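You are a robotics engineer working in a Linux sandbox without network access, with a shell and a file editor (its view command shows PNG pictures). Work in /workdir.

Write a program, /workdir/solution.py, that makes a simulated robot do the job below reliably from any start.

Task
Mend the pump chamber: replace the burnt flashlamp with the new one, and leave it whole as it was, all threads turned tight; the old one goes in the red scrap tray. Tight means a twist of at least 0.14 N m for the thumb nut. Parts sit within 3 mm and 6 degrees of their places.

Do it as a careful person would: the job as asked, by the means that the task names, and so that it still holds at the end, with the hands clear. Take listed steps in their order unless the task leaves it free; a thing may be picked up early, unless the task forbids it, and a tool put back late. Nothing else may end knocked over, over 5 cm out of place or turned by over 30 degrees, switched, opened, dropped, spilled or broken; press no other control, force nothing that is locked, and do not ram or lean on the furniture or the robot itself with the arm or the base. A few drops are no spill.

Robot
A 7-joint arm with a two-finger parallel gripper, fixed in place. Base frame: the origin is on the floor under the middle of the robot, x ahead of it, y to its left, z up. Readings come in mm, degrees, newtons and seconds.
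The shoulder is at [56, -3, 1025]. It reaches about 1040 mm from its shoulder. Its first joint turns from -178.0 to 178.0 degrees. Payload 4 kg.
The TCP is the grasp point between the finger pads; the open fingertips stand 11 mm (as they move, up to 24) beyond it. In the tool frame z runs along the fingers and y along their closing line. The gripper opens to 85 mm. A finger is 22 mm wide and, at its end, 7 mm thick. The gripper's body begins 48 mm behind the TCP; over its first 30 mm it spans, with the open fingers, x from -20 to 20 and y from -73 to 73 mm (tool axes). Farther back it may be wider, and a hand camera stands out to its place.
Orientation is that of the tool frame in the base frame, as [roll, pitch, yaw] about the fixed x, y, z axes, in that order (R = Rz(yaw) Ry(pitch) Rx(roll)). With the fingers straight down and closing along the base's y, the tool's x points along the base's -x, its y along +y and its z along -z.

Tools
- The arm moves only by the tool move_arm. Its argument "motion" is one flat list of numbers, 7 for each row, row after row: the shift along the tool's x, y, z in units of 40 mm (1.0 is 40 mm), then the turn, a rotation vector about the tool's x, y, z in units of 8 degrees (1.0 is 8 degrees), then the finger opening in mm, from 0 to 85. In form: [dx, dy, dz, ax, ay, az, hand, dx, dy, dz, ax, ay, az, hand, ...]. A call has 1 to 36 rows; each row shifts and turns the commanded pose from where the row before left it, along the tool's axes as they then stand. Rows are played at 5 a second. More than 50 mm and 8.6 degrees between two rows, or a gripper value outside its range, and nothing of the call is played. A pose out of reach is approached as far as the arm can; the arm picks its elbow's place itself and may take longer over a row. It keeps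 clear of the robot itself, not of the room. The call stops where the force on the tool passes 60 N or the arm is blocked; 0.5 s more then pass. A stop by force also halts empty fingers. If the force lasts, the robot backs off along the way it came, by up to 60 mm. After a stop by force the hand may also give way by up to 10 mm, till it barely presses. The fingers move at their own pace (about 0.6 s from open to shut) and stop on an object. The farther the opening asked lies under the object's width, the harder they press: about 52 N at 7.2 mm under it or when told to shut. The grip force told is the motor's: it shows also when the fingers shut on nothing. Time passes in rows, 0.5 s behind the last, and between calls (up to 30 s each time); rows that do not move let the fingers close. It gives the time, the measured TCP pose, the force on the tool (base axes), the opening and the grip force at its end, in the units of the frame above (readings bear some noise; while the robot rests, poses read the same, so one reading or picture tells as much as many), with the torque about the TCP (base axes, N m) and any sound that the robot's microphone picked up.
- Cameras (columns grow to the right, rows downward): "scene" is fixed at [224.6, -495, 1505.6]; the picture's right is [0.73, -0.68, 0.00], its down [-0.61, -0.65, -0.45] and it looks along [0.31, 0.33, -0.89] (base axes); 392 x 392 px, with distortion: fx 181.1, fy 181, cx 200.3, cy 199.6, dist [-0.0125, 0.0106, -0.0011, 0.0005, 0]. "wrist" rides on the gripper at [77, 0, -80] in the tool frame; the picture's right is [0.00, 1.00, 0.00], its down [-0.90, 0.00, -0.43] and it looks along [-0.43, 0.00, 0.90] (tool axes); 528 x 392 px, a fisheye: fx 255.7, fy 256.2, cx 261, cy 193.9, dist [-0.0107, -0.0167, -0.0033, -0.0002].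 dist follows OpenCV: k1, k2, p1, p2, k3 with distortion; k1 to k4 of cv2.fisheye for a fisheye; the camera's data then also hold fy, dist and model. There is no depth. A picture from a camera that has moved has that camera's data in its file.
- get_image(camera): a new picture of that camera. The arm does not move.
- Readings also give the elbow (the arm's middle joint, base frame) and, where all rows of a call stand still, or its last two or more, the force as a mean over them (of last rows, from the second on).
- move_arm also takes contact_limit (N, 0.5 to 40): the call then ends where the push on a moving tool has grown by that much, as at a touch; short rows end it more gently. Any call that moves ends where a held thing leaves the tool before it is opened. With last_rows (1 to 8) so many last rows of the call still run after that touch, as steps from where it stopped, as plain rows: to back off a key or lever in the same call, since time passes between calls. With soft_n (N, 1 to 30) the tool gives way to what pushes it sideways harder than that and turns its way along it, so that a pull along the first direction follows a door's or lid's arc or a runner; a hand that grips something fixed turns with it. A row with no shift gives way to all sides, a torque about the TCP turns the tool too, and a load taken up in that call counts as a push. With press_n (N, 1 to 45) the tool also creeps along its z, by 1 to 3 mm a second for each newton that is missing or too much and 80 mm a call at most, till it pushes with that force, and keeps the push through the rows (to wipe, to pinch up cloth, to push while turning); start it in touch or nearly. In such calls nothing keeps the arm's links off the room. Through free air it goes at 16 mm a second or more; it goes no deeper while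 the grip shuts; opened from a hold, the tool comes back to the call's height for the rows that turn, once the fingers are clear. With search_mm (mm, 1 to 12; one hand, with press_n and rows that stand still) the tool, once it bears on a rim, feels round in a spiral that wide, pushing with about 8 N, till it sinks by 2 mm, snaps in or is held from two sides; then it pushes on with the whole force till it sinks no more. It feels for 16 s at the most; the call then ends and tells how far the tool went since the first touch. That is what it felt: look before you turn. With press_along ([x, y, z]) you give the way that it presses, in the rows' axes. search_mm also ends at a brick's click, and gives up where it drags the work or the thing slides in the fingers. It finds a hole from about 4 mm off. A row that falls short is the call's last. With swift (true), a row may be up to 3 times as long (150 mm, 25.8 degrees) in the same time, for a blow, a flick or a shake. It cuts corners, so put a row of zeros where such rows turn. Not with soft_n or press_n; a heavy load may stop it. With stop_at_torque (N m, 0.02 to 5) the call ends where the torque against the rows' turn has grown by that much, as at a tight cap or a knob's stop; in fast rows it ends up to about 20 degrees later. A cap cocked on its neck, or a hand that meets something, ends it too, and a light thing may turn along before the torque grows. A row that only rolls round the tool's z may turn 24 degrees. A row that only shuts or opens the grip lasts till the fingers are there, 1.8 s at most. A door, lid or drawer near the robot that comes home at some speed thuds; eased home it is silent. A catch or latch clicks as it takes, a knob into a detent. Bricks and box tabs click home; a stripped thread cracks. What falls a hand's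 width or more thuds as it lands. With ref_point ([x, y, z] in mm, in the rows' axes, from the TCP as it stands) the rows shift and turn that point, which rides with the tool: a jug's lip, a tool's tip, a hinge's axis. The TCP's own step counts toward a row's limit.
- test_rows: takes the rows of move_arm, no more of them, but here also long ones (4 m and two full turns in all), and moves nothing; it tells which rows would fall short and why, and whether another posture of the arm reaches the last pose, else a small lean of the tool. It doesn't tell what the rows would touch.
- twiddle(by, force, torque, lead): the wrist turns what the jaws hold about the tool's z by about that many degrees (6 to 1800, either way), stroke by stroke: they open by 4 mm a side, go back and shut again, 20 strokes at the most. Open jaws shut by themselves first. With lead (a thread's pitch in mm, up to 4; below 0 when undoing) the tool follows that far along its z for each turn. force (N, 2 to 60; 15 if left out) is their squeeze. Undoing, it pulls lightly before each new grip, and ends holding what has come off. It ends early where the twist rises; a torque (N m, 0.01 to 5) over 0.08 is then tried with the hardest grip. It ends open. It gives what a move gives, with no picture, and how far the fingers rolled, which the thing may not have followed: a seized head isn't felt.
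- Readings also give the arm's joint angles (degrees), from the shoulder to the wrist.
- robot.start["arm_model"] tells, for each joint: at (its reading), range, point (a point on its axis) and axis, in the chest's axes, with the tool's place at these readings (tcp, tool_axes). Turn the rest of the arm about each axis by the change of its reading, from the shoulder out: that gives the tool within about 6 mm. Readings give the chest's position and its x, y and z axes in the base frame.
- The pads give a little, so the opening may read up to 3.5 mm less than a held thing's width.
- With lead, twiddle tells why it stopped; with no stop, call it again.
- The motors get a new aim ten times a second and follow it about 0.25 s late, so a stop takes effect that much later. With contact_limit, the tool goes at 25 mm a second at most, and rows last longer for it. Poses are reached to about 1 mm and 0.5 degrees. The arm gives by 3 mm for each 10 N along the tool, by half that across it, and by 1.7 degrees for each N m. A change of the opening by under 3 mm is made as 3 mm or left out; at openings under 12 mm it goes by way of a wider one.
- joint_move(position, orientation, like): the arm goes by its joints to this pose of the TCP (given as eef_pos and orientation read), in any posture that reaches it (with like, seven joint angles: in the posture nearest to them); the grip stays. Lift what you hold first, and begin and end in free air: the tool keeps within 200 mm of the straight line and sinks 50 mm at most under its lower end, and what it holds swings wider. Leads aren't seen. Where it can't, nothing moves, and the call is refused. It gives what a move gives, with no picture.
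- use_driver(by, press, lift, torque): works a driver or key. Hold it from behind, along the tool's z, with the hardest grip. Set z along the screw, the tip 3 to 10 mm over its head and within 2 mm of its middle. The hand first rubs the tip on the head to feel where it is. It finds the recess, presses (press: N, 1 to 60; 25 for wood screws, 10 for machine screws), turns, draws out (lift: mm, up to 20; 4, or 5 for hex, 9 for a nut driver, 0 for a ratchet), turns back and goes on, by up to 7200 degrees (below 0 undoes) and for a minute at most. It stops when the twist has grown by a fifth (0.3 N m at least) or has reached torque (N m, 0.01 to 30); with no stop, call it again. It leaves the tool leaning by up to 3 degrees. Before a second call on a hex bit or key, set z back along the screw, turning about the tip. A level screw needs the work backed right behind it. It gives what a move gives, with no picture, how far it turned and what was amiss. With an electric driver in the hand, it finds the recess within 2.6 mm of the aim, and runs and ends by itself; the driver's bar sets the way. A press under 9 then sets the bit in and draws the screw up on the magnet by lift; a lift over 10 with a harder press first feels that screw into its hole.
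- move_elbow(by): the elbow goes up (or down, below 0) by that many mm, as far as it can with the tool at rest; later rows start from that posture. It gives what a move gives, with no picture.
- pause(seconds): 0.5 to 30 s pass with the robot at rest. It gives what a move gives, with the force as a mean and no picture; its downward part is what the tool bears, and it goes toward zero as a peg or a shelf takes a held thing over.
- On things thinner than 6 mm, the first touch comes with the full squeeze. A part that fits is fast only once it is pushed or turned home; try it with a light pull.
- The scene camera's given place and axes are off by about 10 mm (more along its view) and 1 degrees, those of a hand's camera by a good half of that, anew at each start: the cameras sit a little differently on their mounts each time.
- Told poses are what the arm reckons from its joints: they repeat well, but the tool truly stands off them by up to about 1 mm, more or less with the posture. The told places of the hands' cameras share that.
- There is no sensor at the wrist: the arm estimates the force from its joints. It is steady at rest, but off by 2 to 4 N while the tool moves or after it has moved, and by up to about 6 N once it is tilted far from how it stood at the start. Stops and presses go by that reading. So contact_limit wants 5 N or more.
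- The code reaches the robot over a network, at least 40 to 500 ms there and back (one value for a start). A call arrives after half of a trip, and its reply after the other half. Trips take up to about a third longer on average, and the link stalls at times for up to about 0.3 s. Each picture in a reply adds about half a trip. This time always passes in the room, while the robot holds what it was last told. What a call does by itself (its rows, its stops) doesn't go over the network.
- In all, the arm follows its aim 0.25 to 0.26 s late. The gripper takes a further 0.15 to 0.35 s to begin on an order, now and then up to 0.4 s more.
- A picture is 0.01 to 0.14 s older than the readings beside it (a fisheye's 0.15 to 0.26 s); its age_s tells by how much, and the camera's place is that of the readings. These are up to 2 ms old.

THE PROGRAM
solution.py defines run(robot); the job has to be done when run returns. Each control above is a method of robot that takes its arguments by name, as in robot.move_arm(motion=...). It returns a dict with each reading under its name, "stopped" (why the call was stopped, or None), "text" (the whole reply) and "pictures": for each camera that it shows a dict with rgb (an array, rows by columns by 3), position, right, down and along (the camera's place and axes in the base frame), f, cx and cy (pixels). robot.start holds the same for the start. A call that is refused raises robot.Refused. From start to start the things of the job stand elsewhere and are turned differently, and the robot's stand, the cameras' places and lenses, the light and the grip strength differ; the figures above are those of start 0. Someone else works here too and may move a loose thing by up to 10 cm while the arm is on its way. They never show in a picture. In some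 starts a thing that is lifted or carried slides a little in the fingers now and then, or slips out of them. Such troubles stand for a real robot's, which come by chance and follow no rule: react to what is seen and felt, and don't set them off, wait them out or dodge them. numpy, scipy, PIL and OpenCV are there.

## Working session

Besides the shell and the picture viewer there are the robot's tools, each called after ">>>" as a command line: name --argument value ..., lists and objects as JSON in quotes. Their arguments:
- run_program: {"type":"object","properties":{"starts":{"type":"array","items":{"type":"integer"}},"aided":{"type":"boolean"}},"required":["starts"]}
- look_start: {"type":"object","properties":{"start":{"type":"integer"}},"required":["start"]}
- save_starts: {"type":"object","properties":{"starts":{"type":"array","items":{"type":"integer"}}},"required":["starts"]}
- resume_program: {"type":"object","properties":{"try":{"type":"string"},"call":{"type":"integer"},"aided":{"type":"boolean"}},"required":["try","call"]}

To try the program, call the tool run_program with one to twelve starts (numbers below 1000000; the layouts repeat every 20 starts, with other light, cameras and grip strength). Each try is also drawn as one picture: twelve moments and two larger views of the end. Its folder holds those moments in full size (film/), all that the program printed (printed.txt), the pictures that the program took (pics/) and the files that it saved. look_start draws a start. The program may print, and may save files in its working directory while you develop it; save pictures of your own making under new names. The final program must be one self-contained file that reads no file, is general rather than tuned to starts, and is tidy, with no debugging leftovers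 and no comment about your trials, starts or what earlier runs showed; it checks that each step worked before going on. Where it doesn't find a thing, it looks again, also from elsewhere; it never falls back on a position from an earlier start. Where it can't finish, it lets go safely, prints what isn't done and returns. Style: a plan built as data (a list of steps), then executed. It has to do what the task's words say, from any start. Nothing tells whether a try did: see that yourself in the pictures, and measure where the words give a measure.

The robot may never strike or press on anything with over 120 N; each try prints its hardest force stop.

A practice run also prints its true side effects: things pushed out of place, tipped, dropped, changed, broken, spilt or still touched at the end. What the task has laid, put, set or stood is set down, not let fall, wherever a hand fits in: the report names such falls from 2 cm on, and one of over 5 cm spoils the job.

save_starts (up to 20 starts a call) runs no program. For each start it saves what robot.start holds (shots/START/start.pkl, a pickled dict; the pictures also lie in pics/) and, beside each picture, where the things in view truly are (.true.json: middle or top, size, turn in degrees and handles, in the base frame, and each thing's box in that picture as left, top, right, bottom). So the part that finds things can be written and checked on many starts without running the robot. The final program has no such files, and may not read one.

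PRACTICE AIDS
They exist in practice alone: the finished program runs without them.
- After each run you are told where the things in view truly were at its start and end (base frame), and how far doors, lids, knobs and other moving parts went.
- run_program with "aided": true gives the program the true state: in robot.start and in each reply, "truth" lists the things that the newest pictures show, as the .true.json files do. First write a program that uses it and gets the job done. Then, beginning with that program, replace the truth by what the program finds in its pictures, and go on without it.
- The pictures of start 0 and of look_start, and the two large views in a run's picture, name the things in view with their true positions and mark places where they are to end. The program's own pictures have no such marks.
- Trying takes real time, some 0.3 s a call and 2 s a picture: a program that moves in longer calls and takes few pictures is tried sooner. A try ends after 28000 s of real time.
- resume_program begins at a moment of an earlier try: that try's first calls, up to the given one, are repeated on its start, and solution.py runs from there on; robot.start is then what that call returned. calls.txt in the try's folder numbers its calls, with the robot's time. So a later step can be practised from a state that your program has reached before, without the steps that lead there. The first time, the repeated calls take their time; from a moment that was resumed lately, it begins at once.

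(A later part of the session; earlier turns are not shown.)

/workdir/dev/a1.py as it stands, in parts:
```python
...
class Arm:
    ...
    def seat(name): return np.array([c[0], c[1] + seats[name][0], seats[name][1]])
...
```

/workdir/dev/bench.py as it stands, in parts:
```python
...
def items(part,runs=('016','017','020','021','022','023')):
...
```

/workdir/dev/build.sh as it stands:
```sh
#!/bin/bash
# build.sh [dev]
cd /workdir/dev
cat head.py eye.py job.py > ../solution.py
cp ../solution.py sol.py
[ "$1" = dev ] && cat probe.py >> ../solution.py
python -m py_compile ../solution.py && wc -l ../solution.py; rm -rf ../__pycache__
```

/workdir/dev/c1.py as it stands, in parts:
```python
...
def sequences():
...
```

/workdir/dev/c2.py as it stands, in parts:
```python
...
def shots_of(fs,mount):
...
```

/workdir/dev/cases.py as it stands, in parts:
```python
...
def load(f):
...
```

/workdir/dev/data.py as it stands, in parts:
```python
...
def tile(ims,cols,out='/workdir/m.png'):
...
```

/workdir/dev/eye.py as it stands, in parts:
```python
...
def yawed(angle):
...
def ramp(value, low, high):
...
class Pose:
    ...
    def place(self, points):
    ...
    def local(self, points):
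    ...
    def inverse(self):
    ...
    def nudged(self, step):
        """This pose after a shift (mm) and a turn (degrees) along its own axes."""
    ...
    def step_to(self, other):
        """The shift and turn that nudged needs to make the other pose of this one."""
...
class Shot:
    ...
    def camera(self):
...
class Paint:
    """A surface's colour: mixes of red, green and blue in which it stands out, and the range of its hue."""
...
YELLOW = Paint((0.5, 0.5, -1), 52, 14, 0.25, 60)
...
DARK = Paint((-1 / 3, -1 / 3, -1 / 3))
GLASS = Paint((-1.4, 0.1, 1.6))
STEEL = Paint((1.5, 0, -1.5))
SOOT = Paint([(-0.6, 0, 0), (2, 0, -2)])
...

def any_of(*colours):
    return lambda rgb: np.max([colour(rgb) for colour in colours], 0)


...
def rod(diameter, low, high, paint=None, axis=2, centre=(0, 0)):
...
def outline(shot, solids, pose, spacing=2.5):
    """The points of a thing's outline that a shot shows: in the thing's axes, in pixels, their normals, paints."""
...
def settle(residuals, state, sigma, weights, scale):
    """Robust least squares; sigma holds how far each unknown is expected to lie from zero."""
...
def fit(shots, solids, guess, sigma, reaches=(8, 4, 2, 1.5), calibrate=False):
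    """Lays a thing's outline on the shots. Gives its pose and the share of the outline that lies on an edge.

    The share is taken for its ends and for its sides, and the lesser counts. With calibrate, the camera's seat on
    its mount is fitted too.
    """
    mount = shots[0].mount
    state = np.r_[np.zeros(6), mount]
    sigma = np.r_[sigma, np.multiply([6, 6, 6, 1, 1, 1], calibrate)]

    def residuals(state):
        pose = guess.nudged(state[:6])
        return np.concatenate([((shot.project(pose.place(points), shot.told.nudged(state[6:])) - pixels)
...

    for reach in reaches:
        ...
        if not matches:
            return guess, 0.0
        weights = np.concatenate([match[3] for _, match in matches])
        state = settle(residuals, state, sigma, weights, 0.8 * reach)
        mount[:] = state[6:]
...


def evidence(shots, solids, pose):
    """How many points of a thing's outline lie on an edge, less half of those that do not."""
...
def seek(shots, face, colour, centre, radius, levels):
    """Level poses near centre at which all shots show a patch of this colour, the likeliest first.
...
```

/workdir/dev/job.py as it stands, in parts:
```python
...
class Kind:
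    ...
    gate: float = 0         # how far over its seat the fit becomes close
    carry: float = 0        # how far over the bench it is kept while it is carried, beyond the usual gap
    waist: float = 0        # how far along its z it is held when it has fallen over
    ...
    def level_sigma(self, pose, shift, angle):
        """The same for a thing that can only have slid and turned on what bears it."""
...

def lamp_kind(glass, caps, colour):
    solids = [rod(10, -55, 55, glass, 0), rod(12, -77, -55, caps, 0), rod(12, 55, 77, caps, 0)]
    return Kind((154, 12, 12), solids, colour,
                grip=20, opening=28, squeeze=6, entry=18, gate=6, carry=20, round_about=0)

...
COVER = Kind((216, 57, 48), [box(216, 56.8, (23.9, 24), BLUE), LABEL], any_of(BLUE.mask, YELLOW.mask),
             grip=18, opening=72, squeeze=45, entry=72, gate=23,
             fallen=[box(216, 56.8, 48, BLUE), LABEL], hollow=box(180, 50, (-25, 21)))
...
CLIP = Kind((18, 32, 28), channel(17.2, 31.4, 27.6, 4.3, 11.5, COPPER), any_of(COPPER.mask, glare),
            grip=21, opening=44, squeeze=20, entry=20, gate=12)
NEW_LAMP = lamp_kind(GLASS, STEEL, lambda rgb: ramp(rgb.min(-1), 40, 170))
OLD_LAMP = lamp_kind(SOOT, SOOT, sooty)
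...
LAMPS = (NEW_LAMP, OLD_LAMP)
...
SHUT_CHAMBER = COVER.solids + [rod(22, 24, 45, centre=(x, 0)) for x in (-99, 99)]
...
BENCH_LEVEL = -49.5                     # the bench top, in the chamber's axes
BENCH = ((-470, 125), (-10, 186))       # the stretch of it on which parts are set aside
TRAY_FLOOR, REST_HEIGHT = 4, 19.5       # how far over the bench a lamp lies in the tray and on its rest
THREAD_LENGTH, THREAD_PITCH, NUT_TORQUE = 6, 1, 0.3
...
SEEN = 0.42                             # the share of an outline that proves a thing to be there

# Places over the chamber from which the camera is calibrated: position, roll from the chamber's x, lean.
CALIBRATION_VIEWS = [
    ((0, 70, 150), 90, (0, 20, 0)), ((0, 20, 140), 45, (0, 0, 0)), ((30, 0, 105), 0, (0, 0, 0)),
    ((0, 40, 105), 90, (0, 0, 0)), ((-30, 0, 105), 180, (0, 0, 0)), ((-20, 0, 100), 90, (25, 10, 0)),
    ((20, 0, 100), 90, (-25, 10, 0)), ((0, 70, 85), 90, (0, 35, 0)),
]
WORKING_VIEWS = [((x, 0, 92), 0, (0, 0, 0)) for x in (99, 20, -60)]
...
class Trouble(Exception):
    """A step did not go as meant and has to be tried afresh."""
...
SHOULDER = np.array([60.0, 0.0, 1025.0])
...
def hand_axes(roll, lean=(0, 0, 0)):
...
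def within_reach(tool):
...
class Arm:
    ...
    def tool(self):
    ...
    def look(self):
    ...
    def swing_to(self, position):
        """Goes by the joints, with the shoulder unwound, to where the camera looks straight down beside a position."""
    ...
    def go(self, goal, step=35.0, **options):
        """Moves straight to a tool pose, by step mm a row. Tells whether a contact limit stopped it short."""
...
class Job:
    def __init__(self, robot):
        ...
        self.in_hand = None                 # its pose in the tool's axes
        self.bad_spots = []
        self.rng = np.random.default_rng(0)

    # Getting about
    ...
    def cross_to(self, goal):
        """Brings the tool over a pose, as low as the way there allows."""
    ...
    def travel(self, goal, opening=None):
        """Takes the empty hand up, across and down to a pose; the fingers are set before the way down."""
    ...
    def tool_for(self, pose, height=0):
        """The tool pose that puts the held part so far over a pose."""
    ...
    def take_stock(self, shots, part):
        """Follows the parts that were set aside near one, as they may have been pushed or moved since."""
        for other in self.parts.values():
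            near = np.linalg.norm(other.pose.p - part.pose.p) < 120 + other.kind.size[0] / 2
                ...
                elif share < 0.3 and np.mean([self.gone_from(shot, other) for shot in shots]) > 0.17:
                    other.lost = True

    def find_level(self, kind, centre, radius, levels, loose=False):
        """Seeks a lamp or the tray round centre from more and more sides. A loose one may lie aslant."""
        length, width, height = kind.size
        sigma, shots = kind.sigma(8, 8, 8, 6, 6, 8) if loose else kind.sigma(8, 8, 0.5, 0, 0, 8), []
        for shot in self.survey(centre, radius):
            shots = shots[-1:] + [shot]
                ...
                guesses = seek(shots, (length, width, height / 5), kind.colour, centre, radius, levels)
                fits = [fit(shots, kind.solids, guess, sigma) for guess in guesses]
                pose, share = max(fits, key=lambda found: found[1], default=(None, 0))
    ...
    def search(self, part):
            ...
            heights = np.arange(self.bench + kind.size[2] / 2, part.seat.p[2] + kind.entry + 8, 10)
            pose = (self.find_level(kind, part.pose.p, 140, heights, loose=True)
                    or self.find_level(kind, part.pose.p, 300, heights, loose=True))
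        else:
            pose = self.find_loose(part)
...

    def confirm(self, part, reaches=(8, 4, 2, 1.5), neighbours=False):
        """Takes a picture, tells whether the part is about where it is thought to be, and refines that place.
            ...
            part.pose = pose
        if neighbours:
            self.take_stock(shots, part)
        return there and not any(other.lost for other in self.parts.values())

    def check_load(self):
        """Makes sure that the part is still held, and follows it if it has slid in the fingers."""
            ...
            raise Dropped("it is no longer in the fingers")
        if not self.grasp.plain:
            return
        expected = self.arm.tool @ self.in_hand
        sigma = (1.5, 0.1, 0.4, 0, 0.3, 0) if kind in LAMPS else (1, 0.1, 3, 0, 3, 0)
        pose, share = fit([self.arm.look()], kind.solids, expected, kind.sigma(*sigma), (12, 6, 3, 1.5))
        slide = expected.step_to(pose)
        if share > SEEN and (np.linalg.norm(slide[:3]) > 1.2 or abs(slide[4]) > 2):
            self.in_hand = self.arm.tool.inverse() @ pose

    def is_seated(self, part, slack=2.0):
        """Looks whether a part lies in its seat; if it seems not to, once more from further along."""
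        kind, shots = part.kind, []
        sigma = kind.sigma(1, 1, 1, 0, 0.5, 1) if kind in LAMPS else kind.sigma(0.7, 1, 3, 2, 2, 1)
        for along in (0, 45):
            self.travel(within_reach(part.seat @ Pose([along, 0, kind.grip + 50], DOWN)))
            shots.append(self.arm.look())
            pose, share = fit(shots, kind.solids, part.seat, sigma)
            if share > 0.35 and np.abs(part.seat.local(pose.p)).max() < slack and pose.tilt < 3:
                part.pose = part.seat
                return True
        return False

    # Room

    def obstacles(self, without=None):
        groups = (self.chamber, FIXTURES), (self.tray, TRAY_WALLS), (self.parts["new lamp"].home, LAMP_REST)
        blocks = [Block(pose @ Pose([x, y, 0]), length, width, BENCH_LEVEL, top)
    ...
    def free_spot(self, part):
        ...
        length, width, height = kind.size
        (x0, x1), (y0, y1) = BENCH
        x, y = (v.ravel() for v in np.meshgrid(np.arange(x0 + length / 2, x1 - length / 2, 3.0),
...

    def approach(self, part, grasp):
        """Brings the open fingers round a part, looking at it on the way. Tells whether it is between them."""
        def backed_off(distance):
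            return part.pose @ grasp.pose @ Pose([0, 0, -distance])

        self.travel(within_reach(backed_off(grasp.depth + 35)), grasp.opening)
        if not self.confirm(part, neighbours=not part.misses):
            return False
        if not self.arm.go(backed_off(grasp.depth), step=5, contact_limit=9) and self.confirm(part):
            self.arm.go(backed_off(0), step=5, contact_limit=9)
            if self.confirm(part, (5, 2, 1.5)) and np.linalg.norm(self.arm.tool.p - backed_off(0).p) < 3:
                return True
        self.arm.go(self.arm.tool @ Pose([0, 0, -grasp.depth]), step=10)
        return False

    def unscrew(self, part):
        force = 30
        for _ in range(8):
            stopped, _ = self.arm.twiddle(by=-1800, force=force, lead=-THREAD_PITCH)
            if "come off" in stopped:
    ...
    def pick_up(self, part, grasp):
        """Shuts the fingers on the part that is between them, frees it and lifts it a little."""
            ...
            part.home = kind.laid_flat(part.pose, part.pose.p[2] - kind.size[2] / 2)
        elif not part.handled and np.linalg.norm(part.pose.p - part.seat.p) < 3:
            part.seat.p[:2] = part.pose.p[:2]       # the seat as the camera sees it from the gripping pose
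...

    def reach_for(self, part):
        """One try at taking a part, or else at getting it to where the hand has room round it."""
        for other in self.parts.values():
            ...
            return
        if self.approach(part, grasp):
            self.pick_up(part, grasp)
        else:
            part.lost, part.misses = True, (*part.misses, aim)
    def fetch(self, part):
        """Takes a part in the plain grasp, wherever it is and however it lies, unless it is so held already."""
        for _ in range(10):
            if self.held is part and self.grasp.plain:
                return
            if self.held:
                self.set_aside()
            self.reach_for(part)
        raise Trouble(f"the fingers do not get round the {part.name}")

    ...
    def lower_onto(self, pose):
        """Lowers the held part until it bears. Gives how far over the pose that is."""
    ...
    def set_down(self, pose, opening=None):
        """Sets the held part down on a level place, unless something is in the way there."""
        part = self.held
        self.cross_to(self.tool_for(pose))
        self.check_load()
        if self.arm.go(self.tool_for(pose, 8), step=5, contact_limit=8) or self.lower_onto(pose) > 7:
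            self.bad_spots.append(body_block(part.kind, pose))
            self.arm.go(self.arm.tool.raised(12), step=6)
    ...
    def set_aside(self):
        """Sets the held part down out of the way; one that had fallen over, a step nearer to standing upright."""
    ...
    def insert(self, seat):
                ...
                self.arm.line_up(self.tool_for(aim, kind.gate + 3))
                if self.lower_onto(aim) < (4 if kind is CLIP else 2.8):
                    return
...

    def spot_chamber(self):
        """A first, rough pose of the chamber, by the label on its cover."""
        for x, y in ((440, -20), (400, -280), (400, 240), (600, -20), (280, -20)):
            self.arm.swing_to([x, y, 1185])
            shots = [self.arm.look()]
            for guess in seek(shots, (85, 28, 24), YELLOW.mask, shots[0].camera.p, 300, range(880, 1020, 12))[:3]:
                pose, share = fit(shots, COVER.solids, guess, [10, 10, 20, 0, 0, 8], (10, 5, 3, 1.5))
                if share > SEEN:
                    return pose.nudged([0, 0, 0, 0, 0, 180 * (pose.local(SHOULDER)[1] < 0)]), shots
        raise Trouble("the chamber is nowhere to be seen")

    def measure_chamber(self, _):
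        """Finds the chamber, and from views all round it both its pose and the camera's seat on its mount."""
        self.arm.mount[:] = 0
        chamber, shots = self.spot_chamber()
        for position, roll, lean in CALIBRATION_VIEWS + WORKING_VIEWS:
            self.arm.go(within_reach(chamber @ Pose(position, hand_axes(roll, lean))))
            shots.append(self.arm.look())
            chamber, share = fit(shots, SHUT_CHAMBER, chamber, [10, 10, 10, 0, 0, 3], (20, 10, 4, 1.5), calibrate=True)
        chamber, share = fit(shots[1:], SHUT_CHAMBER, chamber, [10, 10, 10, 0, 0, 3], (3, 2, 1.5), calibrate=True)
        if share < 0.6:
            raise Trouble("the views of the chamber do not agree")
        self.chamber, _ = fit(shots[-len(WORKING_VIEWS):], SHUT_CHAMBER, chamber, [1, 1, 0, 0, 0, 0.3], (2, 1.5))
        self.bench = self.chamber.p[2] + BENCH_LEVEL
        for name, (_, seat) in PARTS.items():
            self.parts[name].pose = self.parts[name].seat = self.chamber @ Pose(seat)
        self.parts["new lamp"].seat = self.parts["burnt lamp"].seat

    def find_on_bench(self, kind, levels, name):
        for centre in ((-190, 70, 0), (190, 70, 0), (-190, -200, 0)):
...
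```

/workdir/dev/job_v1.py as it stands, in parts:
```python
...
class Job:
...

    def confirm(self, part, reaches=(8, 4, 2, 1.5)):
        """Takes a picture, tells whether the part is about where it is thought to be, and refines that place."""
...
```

```bash
cd /workdir/dev; python - <<'EOF'
import re
e=open('eye.py').read(); j=open('job.py').read()
def sub(s,a,b):
    assert s.count(a)==1,(s.count(a),a)
    return s.replace(a,b)
e=sub(e,'GLASS = Paint((-1.4, 0.1, 1.6))\nSTEEL = Paint((1.5, 0, -1.5))','GLASS = Paint([(-1.7, 0, 1.7), (-1.4, 0.1, 1.6)])\nSTEEL = Paint([(1.5, 0, -1.5), (1.2, -0.1, -1.4)])')
e=sub(e,'''    its mount is fitted too.
''','''    its mount is fitted too; edges found from afar then count for little, as they could lead it astray.
''')
e=sub(e,'np.multiply([6, 6, 6, 1, 1, 1], calibrate)','np.multiply([4, 4, 8, 0.5, 0.5, 0.5], calibrate)')
e=sub(e,'state = settle(residuals, state, sigma, weights, 0.8 * reach)','state = settle(residuals, state, sigma, weights * (1.5 / reach) ** (2 * calibrate), 0.8 * reach)')
e=sub(e,'''def any_of(''','''def glassy(rgb):
    return ramp(rgb.min(-1), 40, 170) * (0.5 + 0.5 * ramp(rgb[..., 2] - rgb[..., 0], 0, 15))


def any_of(''')
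j=sub(j,'''def lamp_kind(glass, caps, colour):
    solids = [rod(10, -55, 55, glass, 0), rod(12, -77, -55, caps, 0), rod(12, 55, 77, caps, 0)]
''','''def lamp_kind(glass, caps, colour, masks=()):
    solids = [rod(10, -55, 55, glass, 0), rod(12, -77, -55, caps, 0), rod(12, 55, 77, caps, 0), *masks]
''')
j=sub(j,'NEW_LAMP = lamp_kind(GLASS, STEEL, lambda rgb: ramp(rgb.min(-1), 40, 170))','NEW_LAMP = lamp_kind(GLASS, STEEL, glassy, [rod(20, -80, -70, axis=0), rod(20, 70, 80, axis=0)])   # its ends show badly')
j=sub(j,'''BENCH = ((-470, 125), (-10, 186))       # the stretch of it on which parts are set aside
''','''BENCH = ((-470, 125), (-100, 186))      # the stretch of it on which parts may be turned over
STORE = ((-470, 125), (-10, 186))       # the stretch of it on which parts are set aside
''')
j=sub(j,'(x0, x1), (y0, y1) = BENCH','(x0, x1), (y0, y1) = STORE')
j=sub(j,'''# Places over the chamber from which''','''LOOKOUTS = [(440, -20), (500, 80), (400, -280), (400, 240), (600, -20), (280, -20)]     # to seek the chamber from

# Places over the chamber from which''')
j=sub(j,'''        self.bad_spots = []
''','''        self.bad_spots = []
        self.lookouts = itertools.cycle(LOOKOUTS)
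''')
a=j.index('    def spot_chamber(self):'); b=j.index('        self.chamber, _ = fit(shots[-len(WORKING_VIEWS):]')
j=j[:a]+'''    def spot_chamber(self):
        """A first, rough pose of the chamber, by the label on its cover, once two views agree on it."""
        seen = []
        for x, y in itertools.islice(self.lookouts, len(LOOKOUTS)):
            self.arm.swing_to([x, y, 1185])
            shots = [self.arm.look()]
            guesses = seek(shots, (85, 28, 24), YELLOW.mask, shots[0].camera.p, 300, range(880, 1020, 12))[:3]
            fits = [fit(shots, COVER.solids, guess, [10, 10, 20, 0, 0, 8], (10, 5, 3, 1.5)) for guess in guesses]
            poses = [pose for pose, share in fits if share > 0.35]
            for pose, other in itertools.product(poses, seen):
                if np.linalg.norm(pose.p - other.p) < 35:
                    return pose.nudged([0, 0, 0, 0, 0, 180 * (pose.local(SHOULDER)[1] < 0)]), shots
            seen += poses
        raise Trouble("the chamber is nowhere to be seen")

    def measure_chamber(self, _):
        """Finds the chamber, and from views all round it both its pose and the camera's seat on its mount."""
        self.arm.mount[:] = 0
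        (chamber, shots), sigma = self.spot_chamber(), [10, 10, 10, 0, 0, 3]
        for position, roll, lean in CALIBRATION_VIEWS + WORKING_VIEWS:
            self.arm.go(within_reach(chamber @ Pose(position, hand_axes(roll, lean))))
            shots.append(self.arm.look())
            chamber, share = fit(shots, SHUT_CHAMBER, chamber, sigma, (30, 20, 10, 6, 3, 1.5), calibrate=True)
            if share < 0.35:
                break
        chamber, share = fit(shots[1:], SHUT_CHAMBER, chamber, sigma, (3, 2, 1.5), calibrate=True)
        if share < 0.6 or len(shots) <= len(CALIBRATION_VIEWS + WORKING_VIEWS):
            raise Trouble("the views of the chamber do not agree")
'''+j[b:]
j=sub(j,'''        self.parts["new lamp"].seat = self.parts["burnt lamp"].seat
''','')
j=sub(j,'elif not part.handled and np.linalg.norm(part.pose.p - part.seat.p) < 3:','elif not part.handled and kind not in LAMPS and np.linalg.norm(part.pose.p - part.seat.p) < 3:')
j=sub(j,'if self.lower_onto(aim) < (4 if kind is CLIP else 2.8):','if self.lower_onto(aim) < kind.seated:')
j=sub(j,'''    carry: float = 0 ''','''    seated: float = 2.8     # up to how far over its seat it may first bear and still be in it
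    carry: float = 0 ''')
j=sub(j,'entry=18, gate=6, carry=20','entry=18, gate=6, seated=2, carry=20')
j=sub(j,'entry=20, gate=12)','entry=20, gate=12, seated=4)')
open('eye.py','w').write(e); open('job.py','w').write(j)
EOF
ls /workdir/runs | tail -12; cat c3.py | head -40; cat c1.py
```

```text
019_start132
019_start133
019_start134
019_start135
019_start77
019_start79
020_start124
020_start130
020_start131
020_start132
020_start150
020_start170
from c2 import *
def fit2(shots, solids, guess, sigma, reaches, damp, ms):
    mount = shots[0].mount
    state = np.r_[np.zeros(6), mount]
    sigma = np.r_[sigma, ms]
    def residuals(state):
        pose = guess.nudged(state[:6])
        return np.concatenate([((shot.project(pose.place(points), shot.told.nudged(state[6:])) - pixels)
                                * normals).sum(1) for shot, (points, pixels, normals, _) in matches])
    for reach in reaches:
        matches = [(shot, match_edges(shot, solids, guess.nudged(state[:6]), reach)) for shot in shots]
        matches = [(shot, match) for shot, match in matches if match]
        if not matches: return guess, 0.0
        weights = np.concatenate([match[3] for _, match in matches])
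        state = settle(residuals, state, sigma, weights*damp(reach), 0.8 * reach)
        mount[:] = state[6:]
    error = residuals(state)
    on_edge = (weights > 0.2) & (np.abs(error) < 1.2)
    level_axes = np.argsort(np.abs(guess.R[2]))[:2]
    leverage = [(residuals(state + np.eye(12)[axis]) - error) ** 2 + 1e-9 for axis in level_axes]
    return guess.nudged(state[:6]), min(np.average(on_edge, weights=share) for share in leverage)
V={'old':(lambda r:1,[6,6,6,1,1,1],(20,10,4,1.5),True),
   'damp':(lambda r:(1.5/r)**2,[4,4,8,.5,.5,.5],(20,10,4,1.5),True),
   'damp-nospot':(lambda r:(1.5/r)**2,[4,4,8,.5,.5,.5],(20,10,4,1.5),False),
   'damp3':(lambda r:(1.5/r)**3,[4,4,8,.5,.5,.5],(20,10,6,3,1.5),True),
   'damp3-nospot':(lambda r:(1.5/r)**3,[4,4,8,.5,.5,.5],(20,10,6,3,1.5),False)}
if __name__=='__main__':
  rng=np.random.default_rng(0); bad={k:[] for k in V}; N=0
  for n,ref,g in sequences():
    if n[:3] not in ('017','020') or n in('020_start170',): continue
    if ref is None: ref=(np.zeros(6),Pose([660,90,950],yawed(90)))
    mount=np.zeros(6); sh=shots_of(g[0][0][-1:]+g[0][1][:3],mount)
    guess=seek(sh[:1],(85,28,24),YELLOW.mask,sh[0].camera.p,300,range(880,1020,12))[0]
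    p0,_=fit(sh[:1],COVER.solids,guess,[10,10,20,0,0,8],(10,5,3,1.5))
    for t in range(4):
        start=p0.nudged(np.r_[rng.normal(0,4,3),0,0,rng.normal(0,1)]*(t>0)); N+=1
        for k,(damp,ms,re_,spot) in V.items():
            mount[:]=0; ch=start; ss=[]
            for i in range(2,5):
                ch,s=fit2(sh[(0 if spot else 1):i],SHUT_CHAMBER,ch,[10,10,10,0,0,3],re_,damp,ms); ss.append(s)
# offline calibration harness: caches the calibration shots of all runs
import os
from cases import *
def sequences():
    out=[]
    for d in sorted(glob.glob('/workdir/runs/0[12]*_start*')):
        fs=sorted(glob.glob(d+'/*_measure_chamber_*.pkl'))
        if not fs: continue
        later=[f for f in sorted(glob.glob(d+'/*.pkl')) if 'measure_chamber' not in f]
        ref=None
        if later:
            r=pickle.load(open(later[0],'rb'))
            if 'chamber' in r: ref=(r['mount'],Pose(*r['chamber']))
        groups=[]
        for f in fs:
            spot='spot' in os.path.basename(f)[20:]
            if not groups or (spot and groups[-1][1]): groups.append(([],[]))
            groups[-1][0 if spot else 1].append(f)
        out.append((d.split('/')[-1],ref,groups))
    return out
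if __name__=='__main__':
    S=sequences(); print(len(S))
    M=np.array([r[0] for _,r,_ in S if r]); print('mount std',M.std(0).round(2),'max',np.abs(M).max(0).round(2))
    for n,r,g in S:
        if len(g)>1 or len(g[0][0])>1: print(n,[(len(a),len(b)) for a,b in g])
    for d in sorted(glob.glob('/workdir/runs/0[12]*_start*/log.txt')):
        L=[l for l in open(d) if 'fit' in l and ('measure_chamber' in l or 'spot_chamber' in l)]
        if L: print(d.split('/')[-2][:3]+d.split('/')[-2][9:],' '.join(re.search(r'share (\S+)',l).group(1)[1:] for l in L[:2]+L[-2:-1]),end=' | ')
```

```bash
cd /workdir/dev; python - <<'EOF'
j=open('job.py').read()
def sub(s,a,b):
    assert s.count(a)==1,(s.count(a),a)
    return s.replace(a,b)
j=sub(j,'''            if share < 0.35:
                break
        chamber, share = fit(shots[1:], SHUT_CHAMBER, chamber, sigma, (3, 2, 1.5), calibrate=True)
        if share < 0.6 or len(shots) <= len(CALIBRATION_VIEWS + WORKING_VIEWS):
            raise Trouble("the views of the chamber do not agree")
''','''            if share < np.interp(len(shots), [2, 8], [0.35, 0.6]):
                raise Trouble("the views of the chamber do not agree")
        chamber, _ = fit(shots[1:], SHUT_CHAMBER, chamber, sigma, (3, 2, 1.5), calibrate=True)
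''')
# find_level with a hunch
j=sub(j,'''    def find_level(self, kind, centre, radius, levels, loose=False):
        """Seeks a lamp or the tray round centre from more and more sides. A loose one may lie aslant."""
        length, width, height = kind.size
        sigma, shots = kind.sigma(8, 8, 8, 6, 6, 8) if loose else kind.sigma(8, 8, 0.5, 0, 0, 8), []
''','''    def find_level(self, kind, centre, radius, levels, strayed_from=()):
        """Seeks a lamp or the tray round centre from more and more sides. One that has strayed may lie aslant."""
        length, width, height = kind.size
        sigma, shots = kind.sigma(8, 8, 8, 6, 6, 8) if strayed_from else kind.sigma(8, 8, 0.5, 0, 0, 8), []
''')
j=sub(j,'fits = [fit(shots, kind.solids, guess, sigma) for guess in guesses]','fits = [fit(shots, kind.solids, guess, sigma) for guess in (*guesses, *strayed_from)]')
j=sub(j,'''            pose = (self.find_level(kind, part.pose.p, 140, heights, loose=True)
                    or self.find_level(kind, part.pose.p, 300, heights, loose=True))
''','''            pose = (self.find_level(kind, part.pose.p, 140, heights, [part.pose])
                    or self.find_level(kind, part.pose.p, 300, heights, [part.pose]))
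''')
# confirm / approach / reach_for
j=sub(j,'def confirm(self, part, reaches=(8, 4, 2, 1.5), neighbours=False):','def confirm(self, part, reaches=(8, 4, 2, 1.5)):')
j=sub(j,'''        shots = [self.arm.look()]
        pose, share = fit(shots, part.solids, part.pose, part.kind.level_sigma(part.pose, 4, 3), reaches)
''','''        pose, share = fit([self.arm.look()], part.solids, part.pose, part.kind.level_sigma(part.pose, 4, 3), reaches)
''')
j=sub(j,'''        if neighbours:
            self.take_stock(shots, part)
        return there and not any(other.lost for other in self.parts.values())
''','''        return there
''')
a=j.index('    def approach(self, part, grasp):'); b=j.index('    def unscrew(self, part):')
j=j[:a]+'''    def approach(self, part, grasp):
        """Brings the open fingers round a part, looking at it on the way. Tells whether it is between them."""
        def backed_off(distance):
            return part.pose @ grasp.pose @ Pose([0, 0, -distance])

        def there():
            return self.confirm(part) or part.in_chamber and not (part.handled or part.misses)

        if not there():
            return False
        if not self.arm.go(backed_off(grasp.depth), step=5, contact_limit=9) and there():
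            self.arm.go(backed_off(0), step=5, contact_limit=9)
            self.confirm(part, (5, 2, 1.5))
            if np.linalg.norm(self.arm.tool.p - backed_off(0).p) < 3:
                return True
        self.arm.go(self.arm.tool @ Pose([0, 0, -grasp.depth]), step=10)
        return False

'''+j[b:]
j=sub(j,'''    def reach_for(self, part):
''','''    def reach_for(self, part, look_round):
''')
j=sub(j,'''        if self.approach(part, grasp):
            self.pick_up(part, grasp)
''','''        self.travel(within_reach(aim @ Pose([0, 0, -grasp.depth - 35])), grasp.opening)
        if look_round and self.take_stock([self.arm.look()], part):
            return
        if self.approach(part, grasp):
            self.pick_up(part, grasp)
''')
j=sub(j,'''        for _ in range(10):
            if self.held is part and self.grasp.plain:
                return
            if self.held:
                self.set_aside()
            self.reach_for(part)
''','''        for tries in range(10):
            if self.held is part and self.grasp.plain:
                return
            if self.held:
                self.set_aside()
            self.reach_for(part, look_round=tries == 0)
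''')
j=sub(j,'''        """Follows the parts that were set aside near one, as they may have been pushed or moved since."""
''','''        """Follows the parts that were set aside near one, as they may have been moved. Tells whether any is lost."""
''')
j=sub(j,'''                    other.lost = True

''','''                    other.lost = True
        return any(other.lost for other in self.parts.values())

''')
# check_load for any grasp
a=j.index('        if not self.grasp.plain:\n            return\n        expected'); b=j.index('    # Room')
j=j[:a]+'''        expected = self.arm.tool @ self.in_hand
        slack = (1.5, 0.1, 0.4, 0, 0.3, 0) if kind in LAMPS else (1 if self.grasp.plain else 3, 0.1, 3, 0, 3, 0)
        sigma = kind.sigma(*(np.reshape(slack, (2, 3)) @ np.abs(self.in_hand.R).round(1)).ravel())
        pose, share = fit([self.arm.look()], self.held.solids, expected, sigma, (12, 6, 3, 1.5))
        slide = expected.step_to(pose)
        if share > SEEN and (np.linalg.norm(slide[:3]) > 1.2 or np.linalg.norm(slide[3:]) > 2):
            self.in_hand = self.arm.tool.inverse() @ pose

    def is_seated(self, part, slack=2.0):
        """Looks whether a part lies in its seat, a lamp from both ends; if it seems not to, from further along too."""
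        kind, lamp, shots = part.kind, part.kind in LAMPS, []
        sigma = kind.sigma(1, 1, 2, 0, 1, 1) if lamp else kind.sigma(0.7, 1, 3, 2, 2, 1)
        ends = np.outer([1, -1], [kind.size[0] / 2 * lamp, 0, 0])
        for along, roll in [(0, 0)] + [(0, 180)] * lamp + [(45, 0)]:
            self.travel(within_reach(part.seat @ Pose([along, 0, kind.grip + 50], hand_axes(roll))))
            shots.append(self.arm.look())
            pose, share = fit(shots, kind.solids, part.seat, sigma)
            off = np.abs(part.seat.local(pose.place(ends)) - ends).max()
            if len(shots) > lamp and share > 0.35 and off < slack and pose.tilt < 3:
                part.pose = part.seat
                return True
        return False

'''+j[b:]
j=sub(j,'''        part = self.held
        self.cross_to(self.tool_for(pose))
        self.check_load()
        if self.arm.go(self.tool_for(pose, 8), step=5, contact_limit=8) or self.lower_onto(pose) > 7:
''','''        part, slack = self.held, 7 if self.grasp.plain else 15
        self.cross_to(self.tool_for(pose))
        self.check_load()
        if self.arm.go(self.tool_for(pose, slack + 1), step=5, contact_limit=8) or self.lower_onto(pose) > slack:
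''')
open('job.py','w').write(j)
EOF
./build.sh dev; awk 'length>120{print FILENAME":"FNR}' eye.py job.py
cat > d1.py <<'EOF'
from c2 import *
mins=np.ones(11); 
for n,ref,g in sequences()[int(sys.argv[1])::2]:
    if n[:3] not in ('017','020'): continue
    mount=np.zeros(6); sh=shots_of(g[0][0][-1:]+g[0][1],mount)
    guess=seek(sh[:1],(85,28,24),YELLOW.mask,sh[0].camera.p,300,range(880,1020,12))[0]
    ch,_=fit(sh[:1],COVER.solids,guess,[10,10,20,0,0,8],(10,5,3,1.5)); ss=[]
    ch=ch.nudged([0,0,0,0,0,180*(ch.local(SHOULDER)[1]<0)])
    for i in range(2,len(sh)+1):
        ch,s=fit(sh[:i],SHUT_CHAMBER,ch,[10,10,10,0,0,3],(30,20,10,6,3,1.5),calibrate=True); ss.append(s)
    ch,s=fit(sh[1:],SHUT_CHAMBER,ch,[10,10,10,0,0,3],(3,2,1.5),calibrate=True)
    print(n[:3]+n[9:].ljust(4),' '.join('%.2f'%v for v in ss)[:], (ref[1].step_to(ch)[[0,1,2,5]].round(2),(mount-ref[0]).round(2)) if ref else (ch.p.round(1),mount.round(2)),flush=True)
EOF
(python d1.py 0 > /tmp/a0 &) ; python d1.py 1 >/tmp/a1; sleep 20; cat /tmp/a0 /tmp/a1 | sed 's/array//g; s/  */ /g'
```

```text
1718 ../solution.py
017121 0.89 0.94 0.97 0.97 0.98 0.97 0.95 0.96 0.96 0.97 0.90 (([-0.05, 0.03, -0.05, 0.01]), ([-0.07, 0.14, 0.05, 0.05, 0.02, 0.01]))
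017123 0.97 0.98 0.99 0.99 1.00 0.94 0.97 0.96 0.97 0.93 0.86 (([-0.31, -0.02, -0.04, 0.02]), ([-0.02, 0.14, 0.02, 0.05, 0.01, 0.01]))
017125 0.90 0.95 0.97 0.98 0.98 0.97 0.96 0.94 0.95 0.96 0.90 (([-0.12, -0.02, -0.01, -0. ]), ([-0.02, 0.01, 0. , 0. , 0.01, 0. ]))
017127 0.89 0.94 0.97 0.97 0.97 0.98 0.97 0.97 0.97 0.94 0.88 (([-0.29, 0.07, -0. , 0.03]), ([ 0. , 0.01, 0. , 0. , -0. , -0. ]))
01772 0.90 0.94 0.94 0.95 0.93 0.94 0.95 0.91 0.89 0.86 0.84 (([ 0.46, -0.07, 0.43, 0.09]), ([-0.17, 2.08, -0.45, 0.45, -0.05, -0.06]))
01779 0.92 0.95 0.97 0.98 0.98 0.98 0.98 0.95 0.96 0.96 0.93 (([-0.1 , -0.02, -0.02, 0.01]), ([ 0.02, 0.08, 0.03, 0.03, -0. , -0. ]))
020130 0.97 0.98 0.99 0.99 0.99 0.99 0.97 0.98 0.98 0.98 0.92 (([ 0.12, -0.01, -0. , -0.02]), ([ 0.03, 0.01, -0.01, 0. , -0.01, -0. ]))
020132 0.91 0.95 0.97 0.98 0.99 0.98 0.98 0.97 0.97 0.98 0.91 (([659.8, 90.6, 949. ]), ([ 4.26, -7.85, -0.84, -0.09, -0.72, 0.17]))
020170 0.13 0.85 0.88 0.89 0.90 0.90 0.90 0.92 0.93 0.94 0.92 (([ 0.04, 0.06, 0.23, -0.18]), ([ 0.86, 0.24, -0.06, 0.02, -0.22, 0.02]))
017120 0.97 0.98 0.98 0.98 0.98 0.97 0.98 0.99 0.99 0.99 0.92 (([-0.24, 0.09, -0.02, -0.01]), ([-0. , 0.05, 0.05, 0.02, 0. , -0. ]))
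017122 0.88 0.94 0.96 0.97 0.98 0.97 0.95 0.95 0.95 0.95 0.89 (([-0.1 , -0.03, -0.03, -0.01]), ([-0.04, 0.17, 0.03, 0.06, 0.01, 0.01]))
017124 0.87 0.94 0.96 0.97 0.98 0.97 0.97 0.97 0.97 0.98 0.90 (([-0.09, -0.03, 0. , -0.03]), ([ 0. , 0.02, 0. , 0. , -0. , -0. ]))
017126 0.89 0.95 0.97 0.98 0.98 0.96 0.95 0.95 0.96 0.96 0.89 (([-0.14, -0.01, -0.03, -0.02]), ([-0.02, 0.08, 0.03, 0.03, 0.01, 0. ]))
01766 0.90 0.95 0.97 0.98 0.98 0.98 0.98 0.95 0.95 0.96 0.91 (([-0. , 0.02, -0. , 0.01]), ([ 0. , 0.01, 0. , 0. , -0. , 0. ]))
01777 0.91 0.95 0.97 0.98 0.98 0.98 0.99 0.96 0.96 0.97 0.93 (([-0.07, 0.02, -0.05, -0.01]), ([ 0.03, 0.1 , 0.06, 0.04, -0.01, 0.01]))
020124 0.88 0.94 0.96 0.97 0.98 0.97 0.96 0.95 0.95 0.95 0.89 (([-0.25, -0.02, 0. , -0.02]), ([ 0.01, 0.02, 0. , 0.01, -0. , -0. ]))
020131 0.89 0.94 0.97 0.98 0.98 0.96 0.98 0.95 0.95 0.95 0.89 (([-0.27, -0.06, -0. , 0.02]), ([ 0.02, 0.01, 0. , 0. , -0.01, -0. ]))
020150 0.89 0.94 0.97 0.97 0.98 0.98 0.98 0.94 0.95 0.96 0.92 (([ 0.08, -0. , 0.01, -0. ]), ([ 0.01, 0.03, -0.01, 0.01, -0. , 0. ]))
```

```bash
cd /workdir/dev; cat > d2.py <<'EOF'
from c2 import *
for n,ref,g in sequences():
    if n!='020_start170': continue
    print([(len(a),len(b)) for a,b in g])
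    ims=[]
    for grp in g:
        mount=np.zeros(6); sh=shots_of(grp[0][-1:]+grp[1][:3],mount)
        guess=seek(sh[:1],(85,28,24),YELLOW.mask,sh[0].camera.p,300,range(880,1020,12))[0]
        ch,s=fit(sh[:1],COVER.solids,guess,[10,10,20,0,0,8],(10,5,3,1.5)); print(guess.p,ch.p,s,ref[1].p,ref[0])
        ch=ch.nudged([0,0,0,0,0,180*(ch.local(SHOULDER)[1]<0)])
        c0=ch
        ch,s=fit(sh[:2],SHUT_CHAMBER,ch,[10,10,10,0,0,3],(30,20,10,6,3,1.5),calibrate=True); print(ch.p,s,mount)
        for x in sh[:2]:
            im=np.clip(x.rgb[:,:,::-1],0,255).astype(np.uint8).copy()
            for _,px,_,_ in outline(x,SHUT_CHAMBER,ch):
                for p in px: cv2.circle(im,tuple(np.round(p).astype(int).tolist()),1,(0,0,255),-1)
            ims.append(im)
    tile(ims[:2],2)
EOF
python d2.py
```

```text
[(2, 11), (2, 11), (2, 11)]
[552.16666667 -30.3        964.        ] [ 531.36444761  -61.32956014 1003.2473661 ] 0.4599441227232775 [560.31706743 -10.81620505 950.56957927] [ 0.92820262 -0.40514837 -4.04865329  0.42744194 -0.0153078  -0.1834358 ]
[557.90530329 -34.25962022 968.21700942] 0.12509612541787254 [  1.91668411   2.27527326 -20.09915384   0.14778442  -0.04156757
   0.24775414]
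[551.36666667 -30.1        964.        ] [533.31595054 -59.53932976 999.32688482] 0.45438811477879043 [560.31706743 -10.81620505 950.56957927] [ 0.92820262 -0.40514837 -4.04865329  0.42744194 -0.0153078  -0.1834358 ]
[556.74497156 -34.81433353 967.68543415] 0.11159749181697147 [ 3.25700047e+00  1.63521561e+00 -1.88919013e+01  6.36554984e-03
 -1.68833609e-01  8.24966074e-02]
[551.36666667 -30.9        964.        ] [ 530.65981898  -62.34045776 1004.78413626] 0.4627044836385743 [560.31706743 -10.81620505 950.56957927] [ 0.92820262 -0.40514837 -4.04865329  0.42744194 -0.0153078  -0.1834358 ]
[556.77733232 -35.61287973 969.12018345] 0.10527219445353958 [  1.31481637   2.70308107 -19.9807565    0.08818203   0.14365674
   0.35509444]
```

View /workdir/m.png

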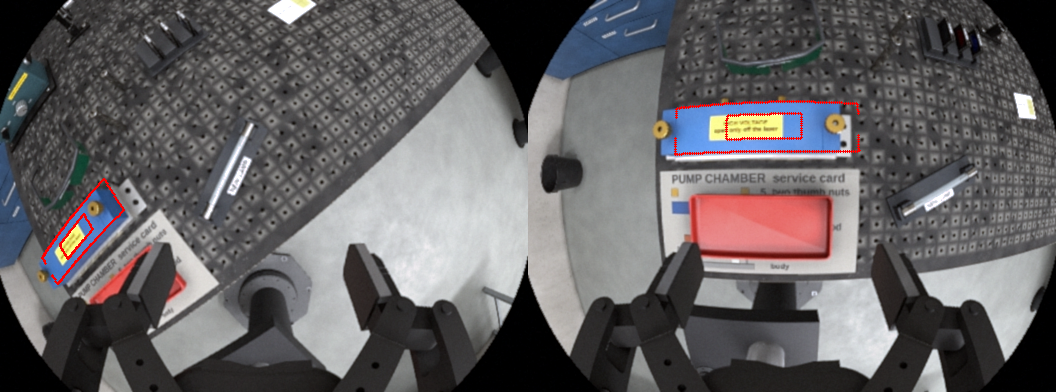

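```bash
cd /workdir/dev; cat > d3.py <<'EOF'
from c2 import *
out=[]
for n,ref,g in sequences():
    if ref is None: ref=(np.zeros(6),Pose([660,90,950],yawed(90)))
    sh=shots_of(g[0][0][:1],np.zeros(6)); r=[]
    for guess in seek(sh,(85,28,24),YELLOW.mask,sh[0].camera.p,300,range(880,1020,12))[:3]:
        pose,share=fit(sh,COVER.solids,guess,[10,10,20,0,0,8],(10,5,3,1.5))
        r.append('%.0f>%.0f %.2f'%(np.linalg.norm(guess.p-ref[1].p),np.linalg.norm(pose.p-ref[1].p),share))
    out.append(n[9:]+'(%d,%d) '%tuple(ref[1].p[:2])+';'.join(r))
print(' | '.join(out))
EOF
python d3.py
```

```text
60(560,-9) 24>6 0.63;65>8 0.16;151>148 0.10 | 62(610,-110) 14>4 0.60;53>70 0.28;80>4 0.60 | 69(660,-109) 22>13 0.58;74>39 0.22;43>13 0.58 | 60(560,-9) 24>6 0.63;65>6 0.65;155>148 0.10 | 62(610,-110) 14>3 0.60;53>70 0.28;81>3 0.60 | 64(609,-9) 29>9 0.58;40>75 0.13;84>9 0.58 | 65(660,-60) 24>25 0.57;62>32 0.19;64>25 0.57 | 70(559,-9) 35>8 0.63;67>8 0.63;128>75 0.12 | 72(660,89) 28>8 0.58;84>9 0.58;34>8 0.58 | 73(559,-109) 7>6 0.67;85>65 0.09;158>147 0.12 | 75(460,89) 25>9 0.72;98>9 0.72;157>82 0.13 | 76(510,41) 13>9 0.71;90>68 0.00;98>101 0.09 | 78(610,-58) 10>4 0.60;76>4 0.60;57>67 0.15 | 100(559,-10) 11>3 0.68;160>146 0.11;66>3 0.77 | 101(610,-59) 10>4 0.61;56>63 0.15;76>4 0.60 | 102(610,-109) 15>6 0.69;85>6 0.69;53>6 0.69 | 103(509,-110) 11>4 0.75;161>153 0.11;93>4 0.75 | 104(610,-10) 25>8 0.60;44>62 0.14;80>8 0.60 | 105(660,-58) 12>5 0.59;82>24 0.19;44>6 0.59 | 106(660,-60) 19>12 0.59;71>13 0.14;43>12 0.59 | 107(610,-60) 8>10 0.60;80>10 0.60;66>77 0.14 | 108(510,-9) 10>4 0.65;156>154 0.12;84>117 0.09 | 109(659,-109) 11>13 0.58;60>22 0.19;56>13 0.58 | 111(660,-10) 25>3 0.58;80>3 0.52;32>3 0.58 | 113(560,-110) 7>15 0.75;100>15 0.75;152>148 0.12 | 61(609,-59) 23>10 0.61;45>58 0.18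;77>9 0.31 | 62(610,-110) 14>3 0.60;53>70 0.16;84>34 0.21 | 63(510,-110) 8>11 0.75;90>11 0.75;201>196 0.09 | 64(609,-9) 29>9 0.58;40>75 0.13;84>9 0.58 | 66(659,-59) 15>9 0.57;73>23 0.20;42>9 0.57 | 67(609,-61) 11>4 0.60;77>4 0.60;56>64 0.14 | 68(510,-9) 13>11 0.67;159>150 0.14;93>113 0.08 | 71(660,-9) 22>8 0.58;77>29 0.20;36>7 0.58 | 72(660,89) 29>9 0.58;84>9 0.58;33>8 0.58 | 74(509,39) 5>9 0.72;92>102 0.10;81>162 0.09 | 77(660,-10) 39>14 0.58;18>14 0.59;73>88 0.14 | 79(559,39) 14>6 0.63;100>71 0.06;68>34 0.28 | 120(560,-10) 24>5 0.67;67>5 0.70;163>151 0.11 | 121(610,-60) 24>12 0.61;47>59 0.15;76>12 0.18 | 122(610,-109) 15>8 0.59;80>8 0.34;54>73 0.28 | 123(509,-109) 4>17 0.75;94>17 0.75;162>144 0.12 | 124(610,-9) 15>8 0.59;79>8 0.59;54>70 0.12 | 125(659,-59) 5>13 0.58;54>13 0.57;58>14 0.58 | 126(660,-60) 2>12 0.58;54>12 0.58;57>12 0.58 | 127(610,-59) 11>2 0.61;78>19 0.17;55>68 0.16 | 66(659,-59) 16>9 0.57;73>25 0.27;41>9 0.57 | 72(660,89) 28>8 0.58;84>8 0.58;34>7 0.58 | 77(660,-10) 39>15 0.60;18>14 0.59;73>88 0.14 | 79(559,40) 25>6 0.66;65>34 0.17;101>70 0.06 | 124(610,-9) 15>8 0.59;79>8 0.59;53>69 0.12 | 130(559,-10) 11>4 0.70;67>4 0.75;137>146 0.11 | 131(659,-9) 19>12 0.56;75>26 0.21;42>12 0.57 | 132(660,90) 24>9 0.58;78>9 0.58;41>102 0.08 | 150(560,-11) 26>10 0.66;64>32 0.16;130>68 0.11 | 170(560,-10) 23>5 0.68;67>5 0.70;133>142 0.13
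```

```bash
cd /workdir/dev; python - <<'EOF'
j=open('job.py').read()
def sub(s,a,b):
    assert s.count(a)==1,(s.count(a),a)
    return s.replace(a,b)
j=sub(j,'[(440, -20), (500, 80), (400, -280)','[(440, -20), (470, 50), (400, -280)')
j=sub(j,'''                    return pose.nudged([0, 0, 0, 0, 0, 180 * (pose.local(SHOULDER)[1] < 0)]), shots
''','''                    return Pose((pose.p + other.p) / 2, pose.R @ yawed(180 * (pose.local(SHOULDER)[1] < 0))), shots
''')
open('job.py','w').write(j)
EOF
./build.sh dev
cat > d4.py <<'EOF'
from cases import *
import sol_v4
out=[]
for d in sorted(glob.glob('/workdir/runs/0[12]*_start*')):
    fs=sorted(glob.glob(d+'/*find_new_lamp*.pkl'))[:2]
    if len(fs)<2: continue
    sh=[load(f) for f in fs]; ch=sh[0].chamber
    tr=[t for s in sh for t in s.truth if 'new' in t['name'].lower() and 'lamp' in t['name'].lower() and 'rest' not in t['name'].lower()]
    tp=np.array(tr[0].get('centre',tr[0].get('top'))) if tr else None
    centre=ch.place((-190,70,0)); lv=[ch.p[2]+BENCH_LEVEL+REST_HEIGHT+6]
    g=seek(sh,(154,12,12/5),NEW_LAMP.colour,centre,300,lv)
    fits=sorted([fit(sh,NEW_LAMP.solids,x,NEW_LAMP.sigma(8,8,.5,0,0,8)) for x in g],key=lambda f:-f[1])
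    out.append(d.split('/')[-1][9:]+' '+' '.join('%.2f(%s)'%(s,'%.1f'%np.linalg.norm((p.p-tp)[:2]) if tp is not None else '?') for p,s in fits[:2]))
print(' | '.join(out))
EOF
python d4.py
```

```text
1718 ../solution.py
60 0.74(0.4) 0.42(260.3) | 62 0.89(0.5) 0.32(205.5) | 69 0.87(0.4) 0.39(251.8) | 60 0.75(0.6) 0.33(354.3) | 62 0.91(0.2) 0.36(205.9) | 64 0.85(1.0) 0.35(287.7) | 65 0.69(0.4) 0.34(238.2) | 70 0.61(2.2) 0.41(228.8) | 72 0.76(1.4) 0.40(232.9) | 73 0.83(1.3) 0.38(229.8) | 75 0.80(0.6) 0.39(261.3) | 76 0.74(0.2) 0.37(326.8) | 78 0.60(2.7) 0.35(285.0) | 100 0.86(1.0) 0.40(357.7) | 101 0.88(1.3) 0.41(286.7) | 102 0.85(1.0) 0.34(206.8) | 103 0.83(2.0) 0.46(255.8) | 104 0.84(0.2) 0.33(403.2) | 105 0.63(1.4) 0.39(238.1) | 106 0.87(0.7) 0.41(257.2) | 107 0.86(0.5) 0.42(253.4) | 108 0.76(1.1) 0.34(238.6) | 109 0.86(1.1) 0.35(255.7) | 111 0.76(0.5) 0.40(259.4) | 113 0.92(1.4) 0.30(229.2) | 61 0.87(1.9) 0.40(71.1) | 62 0.91(1.0) 0.31(204.8) | 63 0.72(0.3) 0.45(195.3) | 64 0.86(1.8) 0.41(287.7) | 66 0.81(1.3) 0.35(258.0) | 67 0.76(1.5) 0.34(253.8) | 68 0.81(0.9) 0.35(238.6) | 71 0.83(1.0) 0.35(260.1) | 72 0.56(0.6) 0.40(233.2) | 74 0.71(0.1) 0.41(262.9) | 77 0.92(1.0) 0.40(232.6) | 79 0.84(0.6) 0.41(263.8) | 120 0.89(0.2) 0.42(260.0) | 121 0.78(1.9) 0.35(267.5) | 122 0.83(0.6) 0.42(206.9) | 123 0.79(1.2) 0.41(278.6) | 124 0.82(1.2) 0.40(287.8) | 125 0.79(1.6) 0.32(238.8) | 126 0.83(0.4) 0.35(257.1) | 127 0.82(2.3) 0.30(255.3) | 66 0.80(1.3) 0.34(257.6) | 72 0.83(0.4) 0.37(11.3) | 77 0.89(0.8) 0.39(232.5) | 79 0.80(0.1) 0.47(90.6) | 124 0.84(1.3) 0.39(287.8) | 130 0.66(1.6) 0.41(229.1) | 131 0.85(0.7) 0.38(259.8) | 150 0.68(0.6) 0.41(228.0) | 170 0.78(0.5) 0.41(228.2)
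```

```bash
cd /workdir/dev; cat > d4.py <<'EOF'
from cases import *
G0=Paint((-1.4, 0.1, 1.6)); S0=Paint((1.5, 0, -1.5))
M={'old':lamp_kind(G0,S0,glassy).solids,'new':NEW_LAMP.solids,'new-nomask':NEW_LAMP.solids[:3]}
R={k:[] for k in M}; where=[]; rank=[]
for d in sorted(glob.glob('/workdir/runs/0[12]*_start*')):
    fs=sorted(glob.glob(d+'/*find_new_lamp*.pkl'))[:2]
    if len(fs)<2: continue
    sh=[load(f) for f in fs]; ch=sh[0].chamber
    tr=[t for s in sh for t in s.truth if 'new' in t['name'].lower() and 'lamp' in t['name'].lower() and 'rest' not in t['name'].lower()]
    tp=np.array(tr[0].get('centre',tr[0].get('top')))
    centre=ch.place((-190,70,0)); lv=[ch.p[2]+BENCH_LEVEL+REST_HEIGHT+6]
    g=seek(sh,(154,12,12/5),NEW_LAMP.colour,centre,300,lv)
    rank.append([np.linalg.norm((x.p-tp)[:2])<20 for x in g].index(True))
    for k,so in M.items():
        F=[fit(sh,so,x,NEW_LAMP.sigma(8,8,.5,0,0,8)) for x in g]
        good=[(s,evidence(sh,so,p)) for p,s in F if np.linalg.norm((p.p-tp)[:2])<5]; bad=[(s,evidence(sh,so,p),*ch.local(p.p)[:2]) for p,s in F if np.linalg.norm((p.p-tp)[:2])>=15]
        R[k].append([*np.max(good,0),*np.max(bad,0)[:2]])
        if k=='new': where.append(np.round(max(bad)[2:]).astype(int).tolist())
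for k,v in R.items():
    v=np.array(v); print(k,'true share',np.sort(v[:,0])[:5].round(2),'false',np.sort(v[:,2])[-5:].round(2),'true ev',np.sort(v[:,1])[:5],'false ev',np.sort(v[:,3])[-5:])
print(where[:30]); print(rank)
EOF
python d4.py
```

```text
old true share [0.39 0.48 0.48 0.49 0.53] false [0.33 0.34 0.34 0.35 0.37] true ev [139.5 148.5 151.5 153.  154.5] false ev [20.5 30.5 32.5 48.  67. ]
new true share [0.56 0.6  0.61 0.63 0.66] false [0.42 0.42 0.45 0.46 0.47] true ev [150.  155.  156.  156.5 157.5] false ev [ 32.   37.   60.   66.5 111. ]
new-nomask true share [0.46 0.49 0.51 0.51 0.55] false [0.34 0.36 0.37 0.39 0.4 ] true ev [142.5 148.5 150.  160.5 165. ] false ev [19.5 32.5 38.5 54.  88. ]
[[-55, 29], [-55, 29], [-58, 30], [46, 28], [-55, 29], [-56, 28], [-54, 29], [-56, 29], [-54, 30], [-55, 29], [-54, 29], [22, 235], [-55, 26], [50, 261], [-56, 28], [-55, 29], [-65, 56], [68, 29], [-55, 29], [-54, 29], [-55, 28], [-55, 26], [-55, 29], [-54, 29], [-56, 29], [-318, 211], [-55, 27], [-104, 211], [-55, 29], [-55, 26]]
[0, 0, 0, 0, 0, 0, 0, 0, 0, 0, 1, 0, 0, 0, 0, 0, 0, 0, 0, 0, 0, 0, 0, 0, 0, 0, 0, 0, 0, 0, 0, 0, 0, 0, 0, 0, 0, 0, 0, 0, 0, 0, 0, 0, 0, 0, 0, 0, 0, 0, 0, 0, 0, 0]
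```

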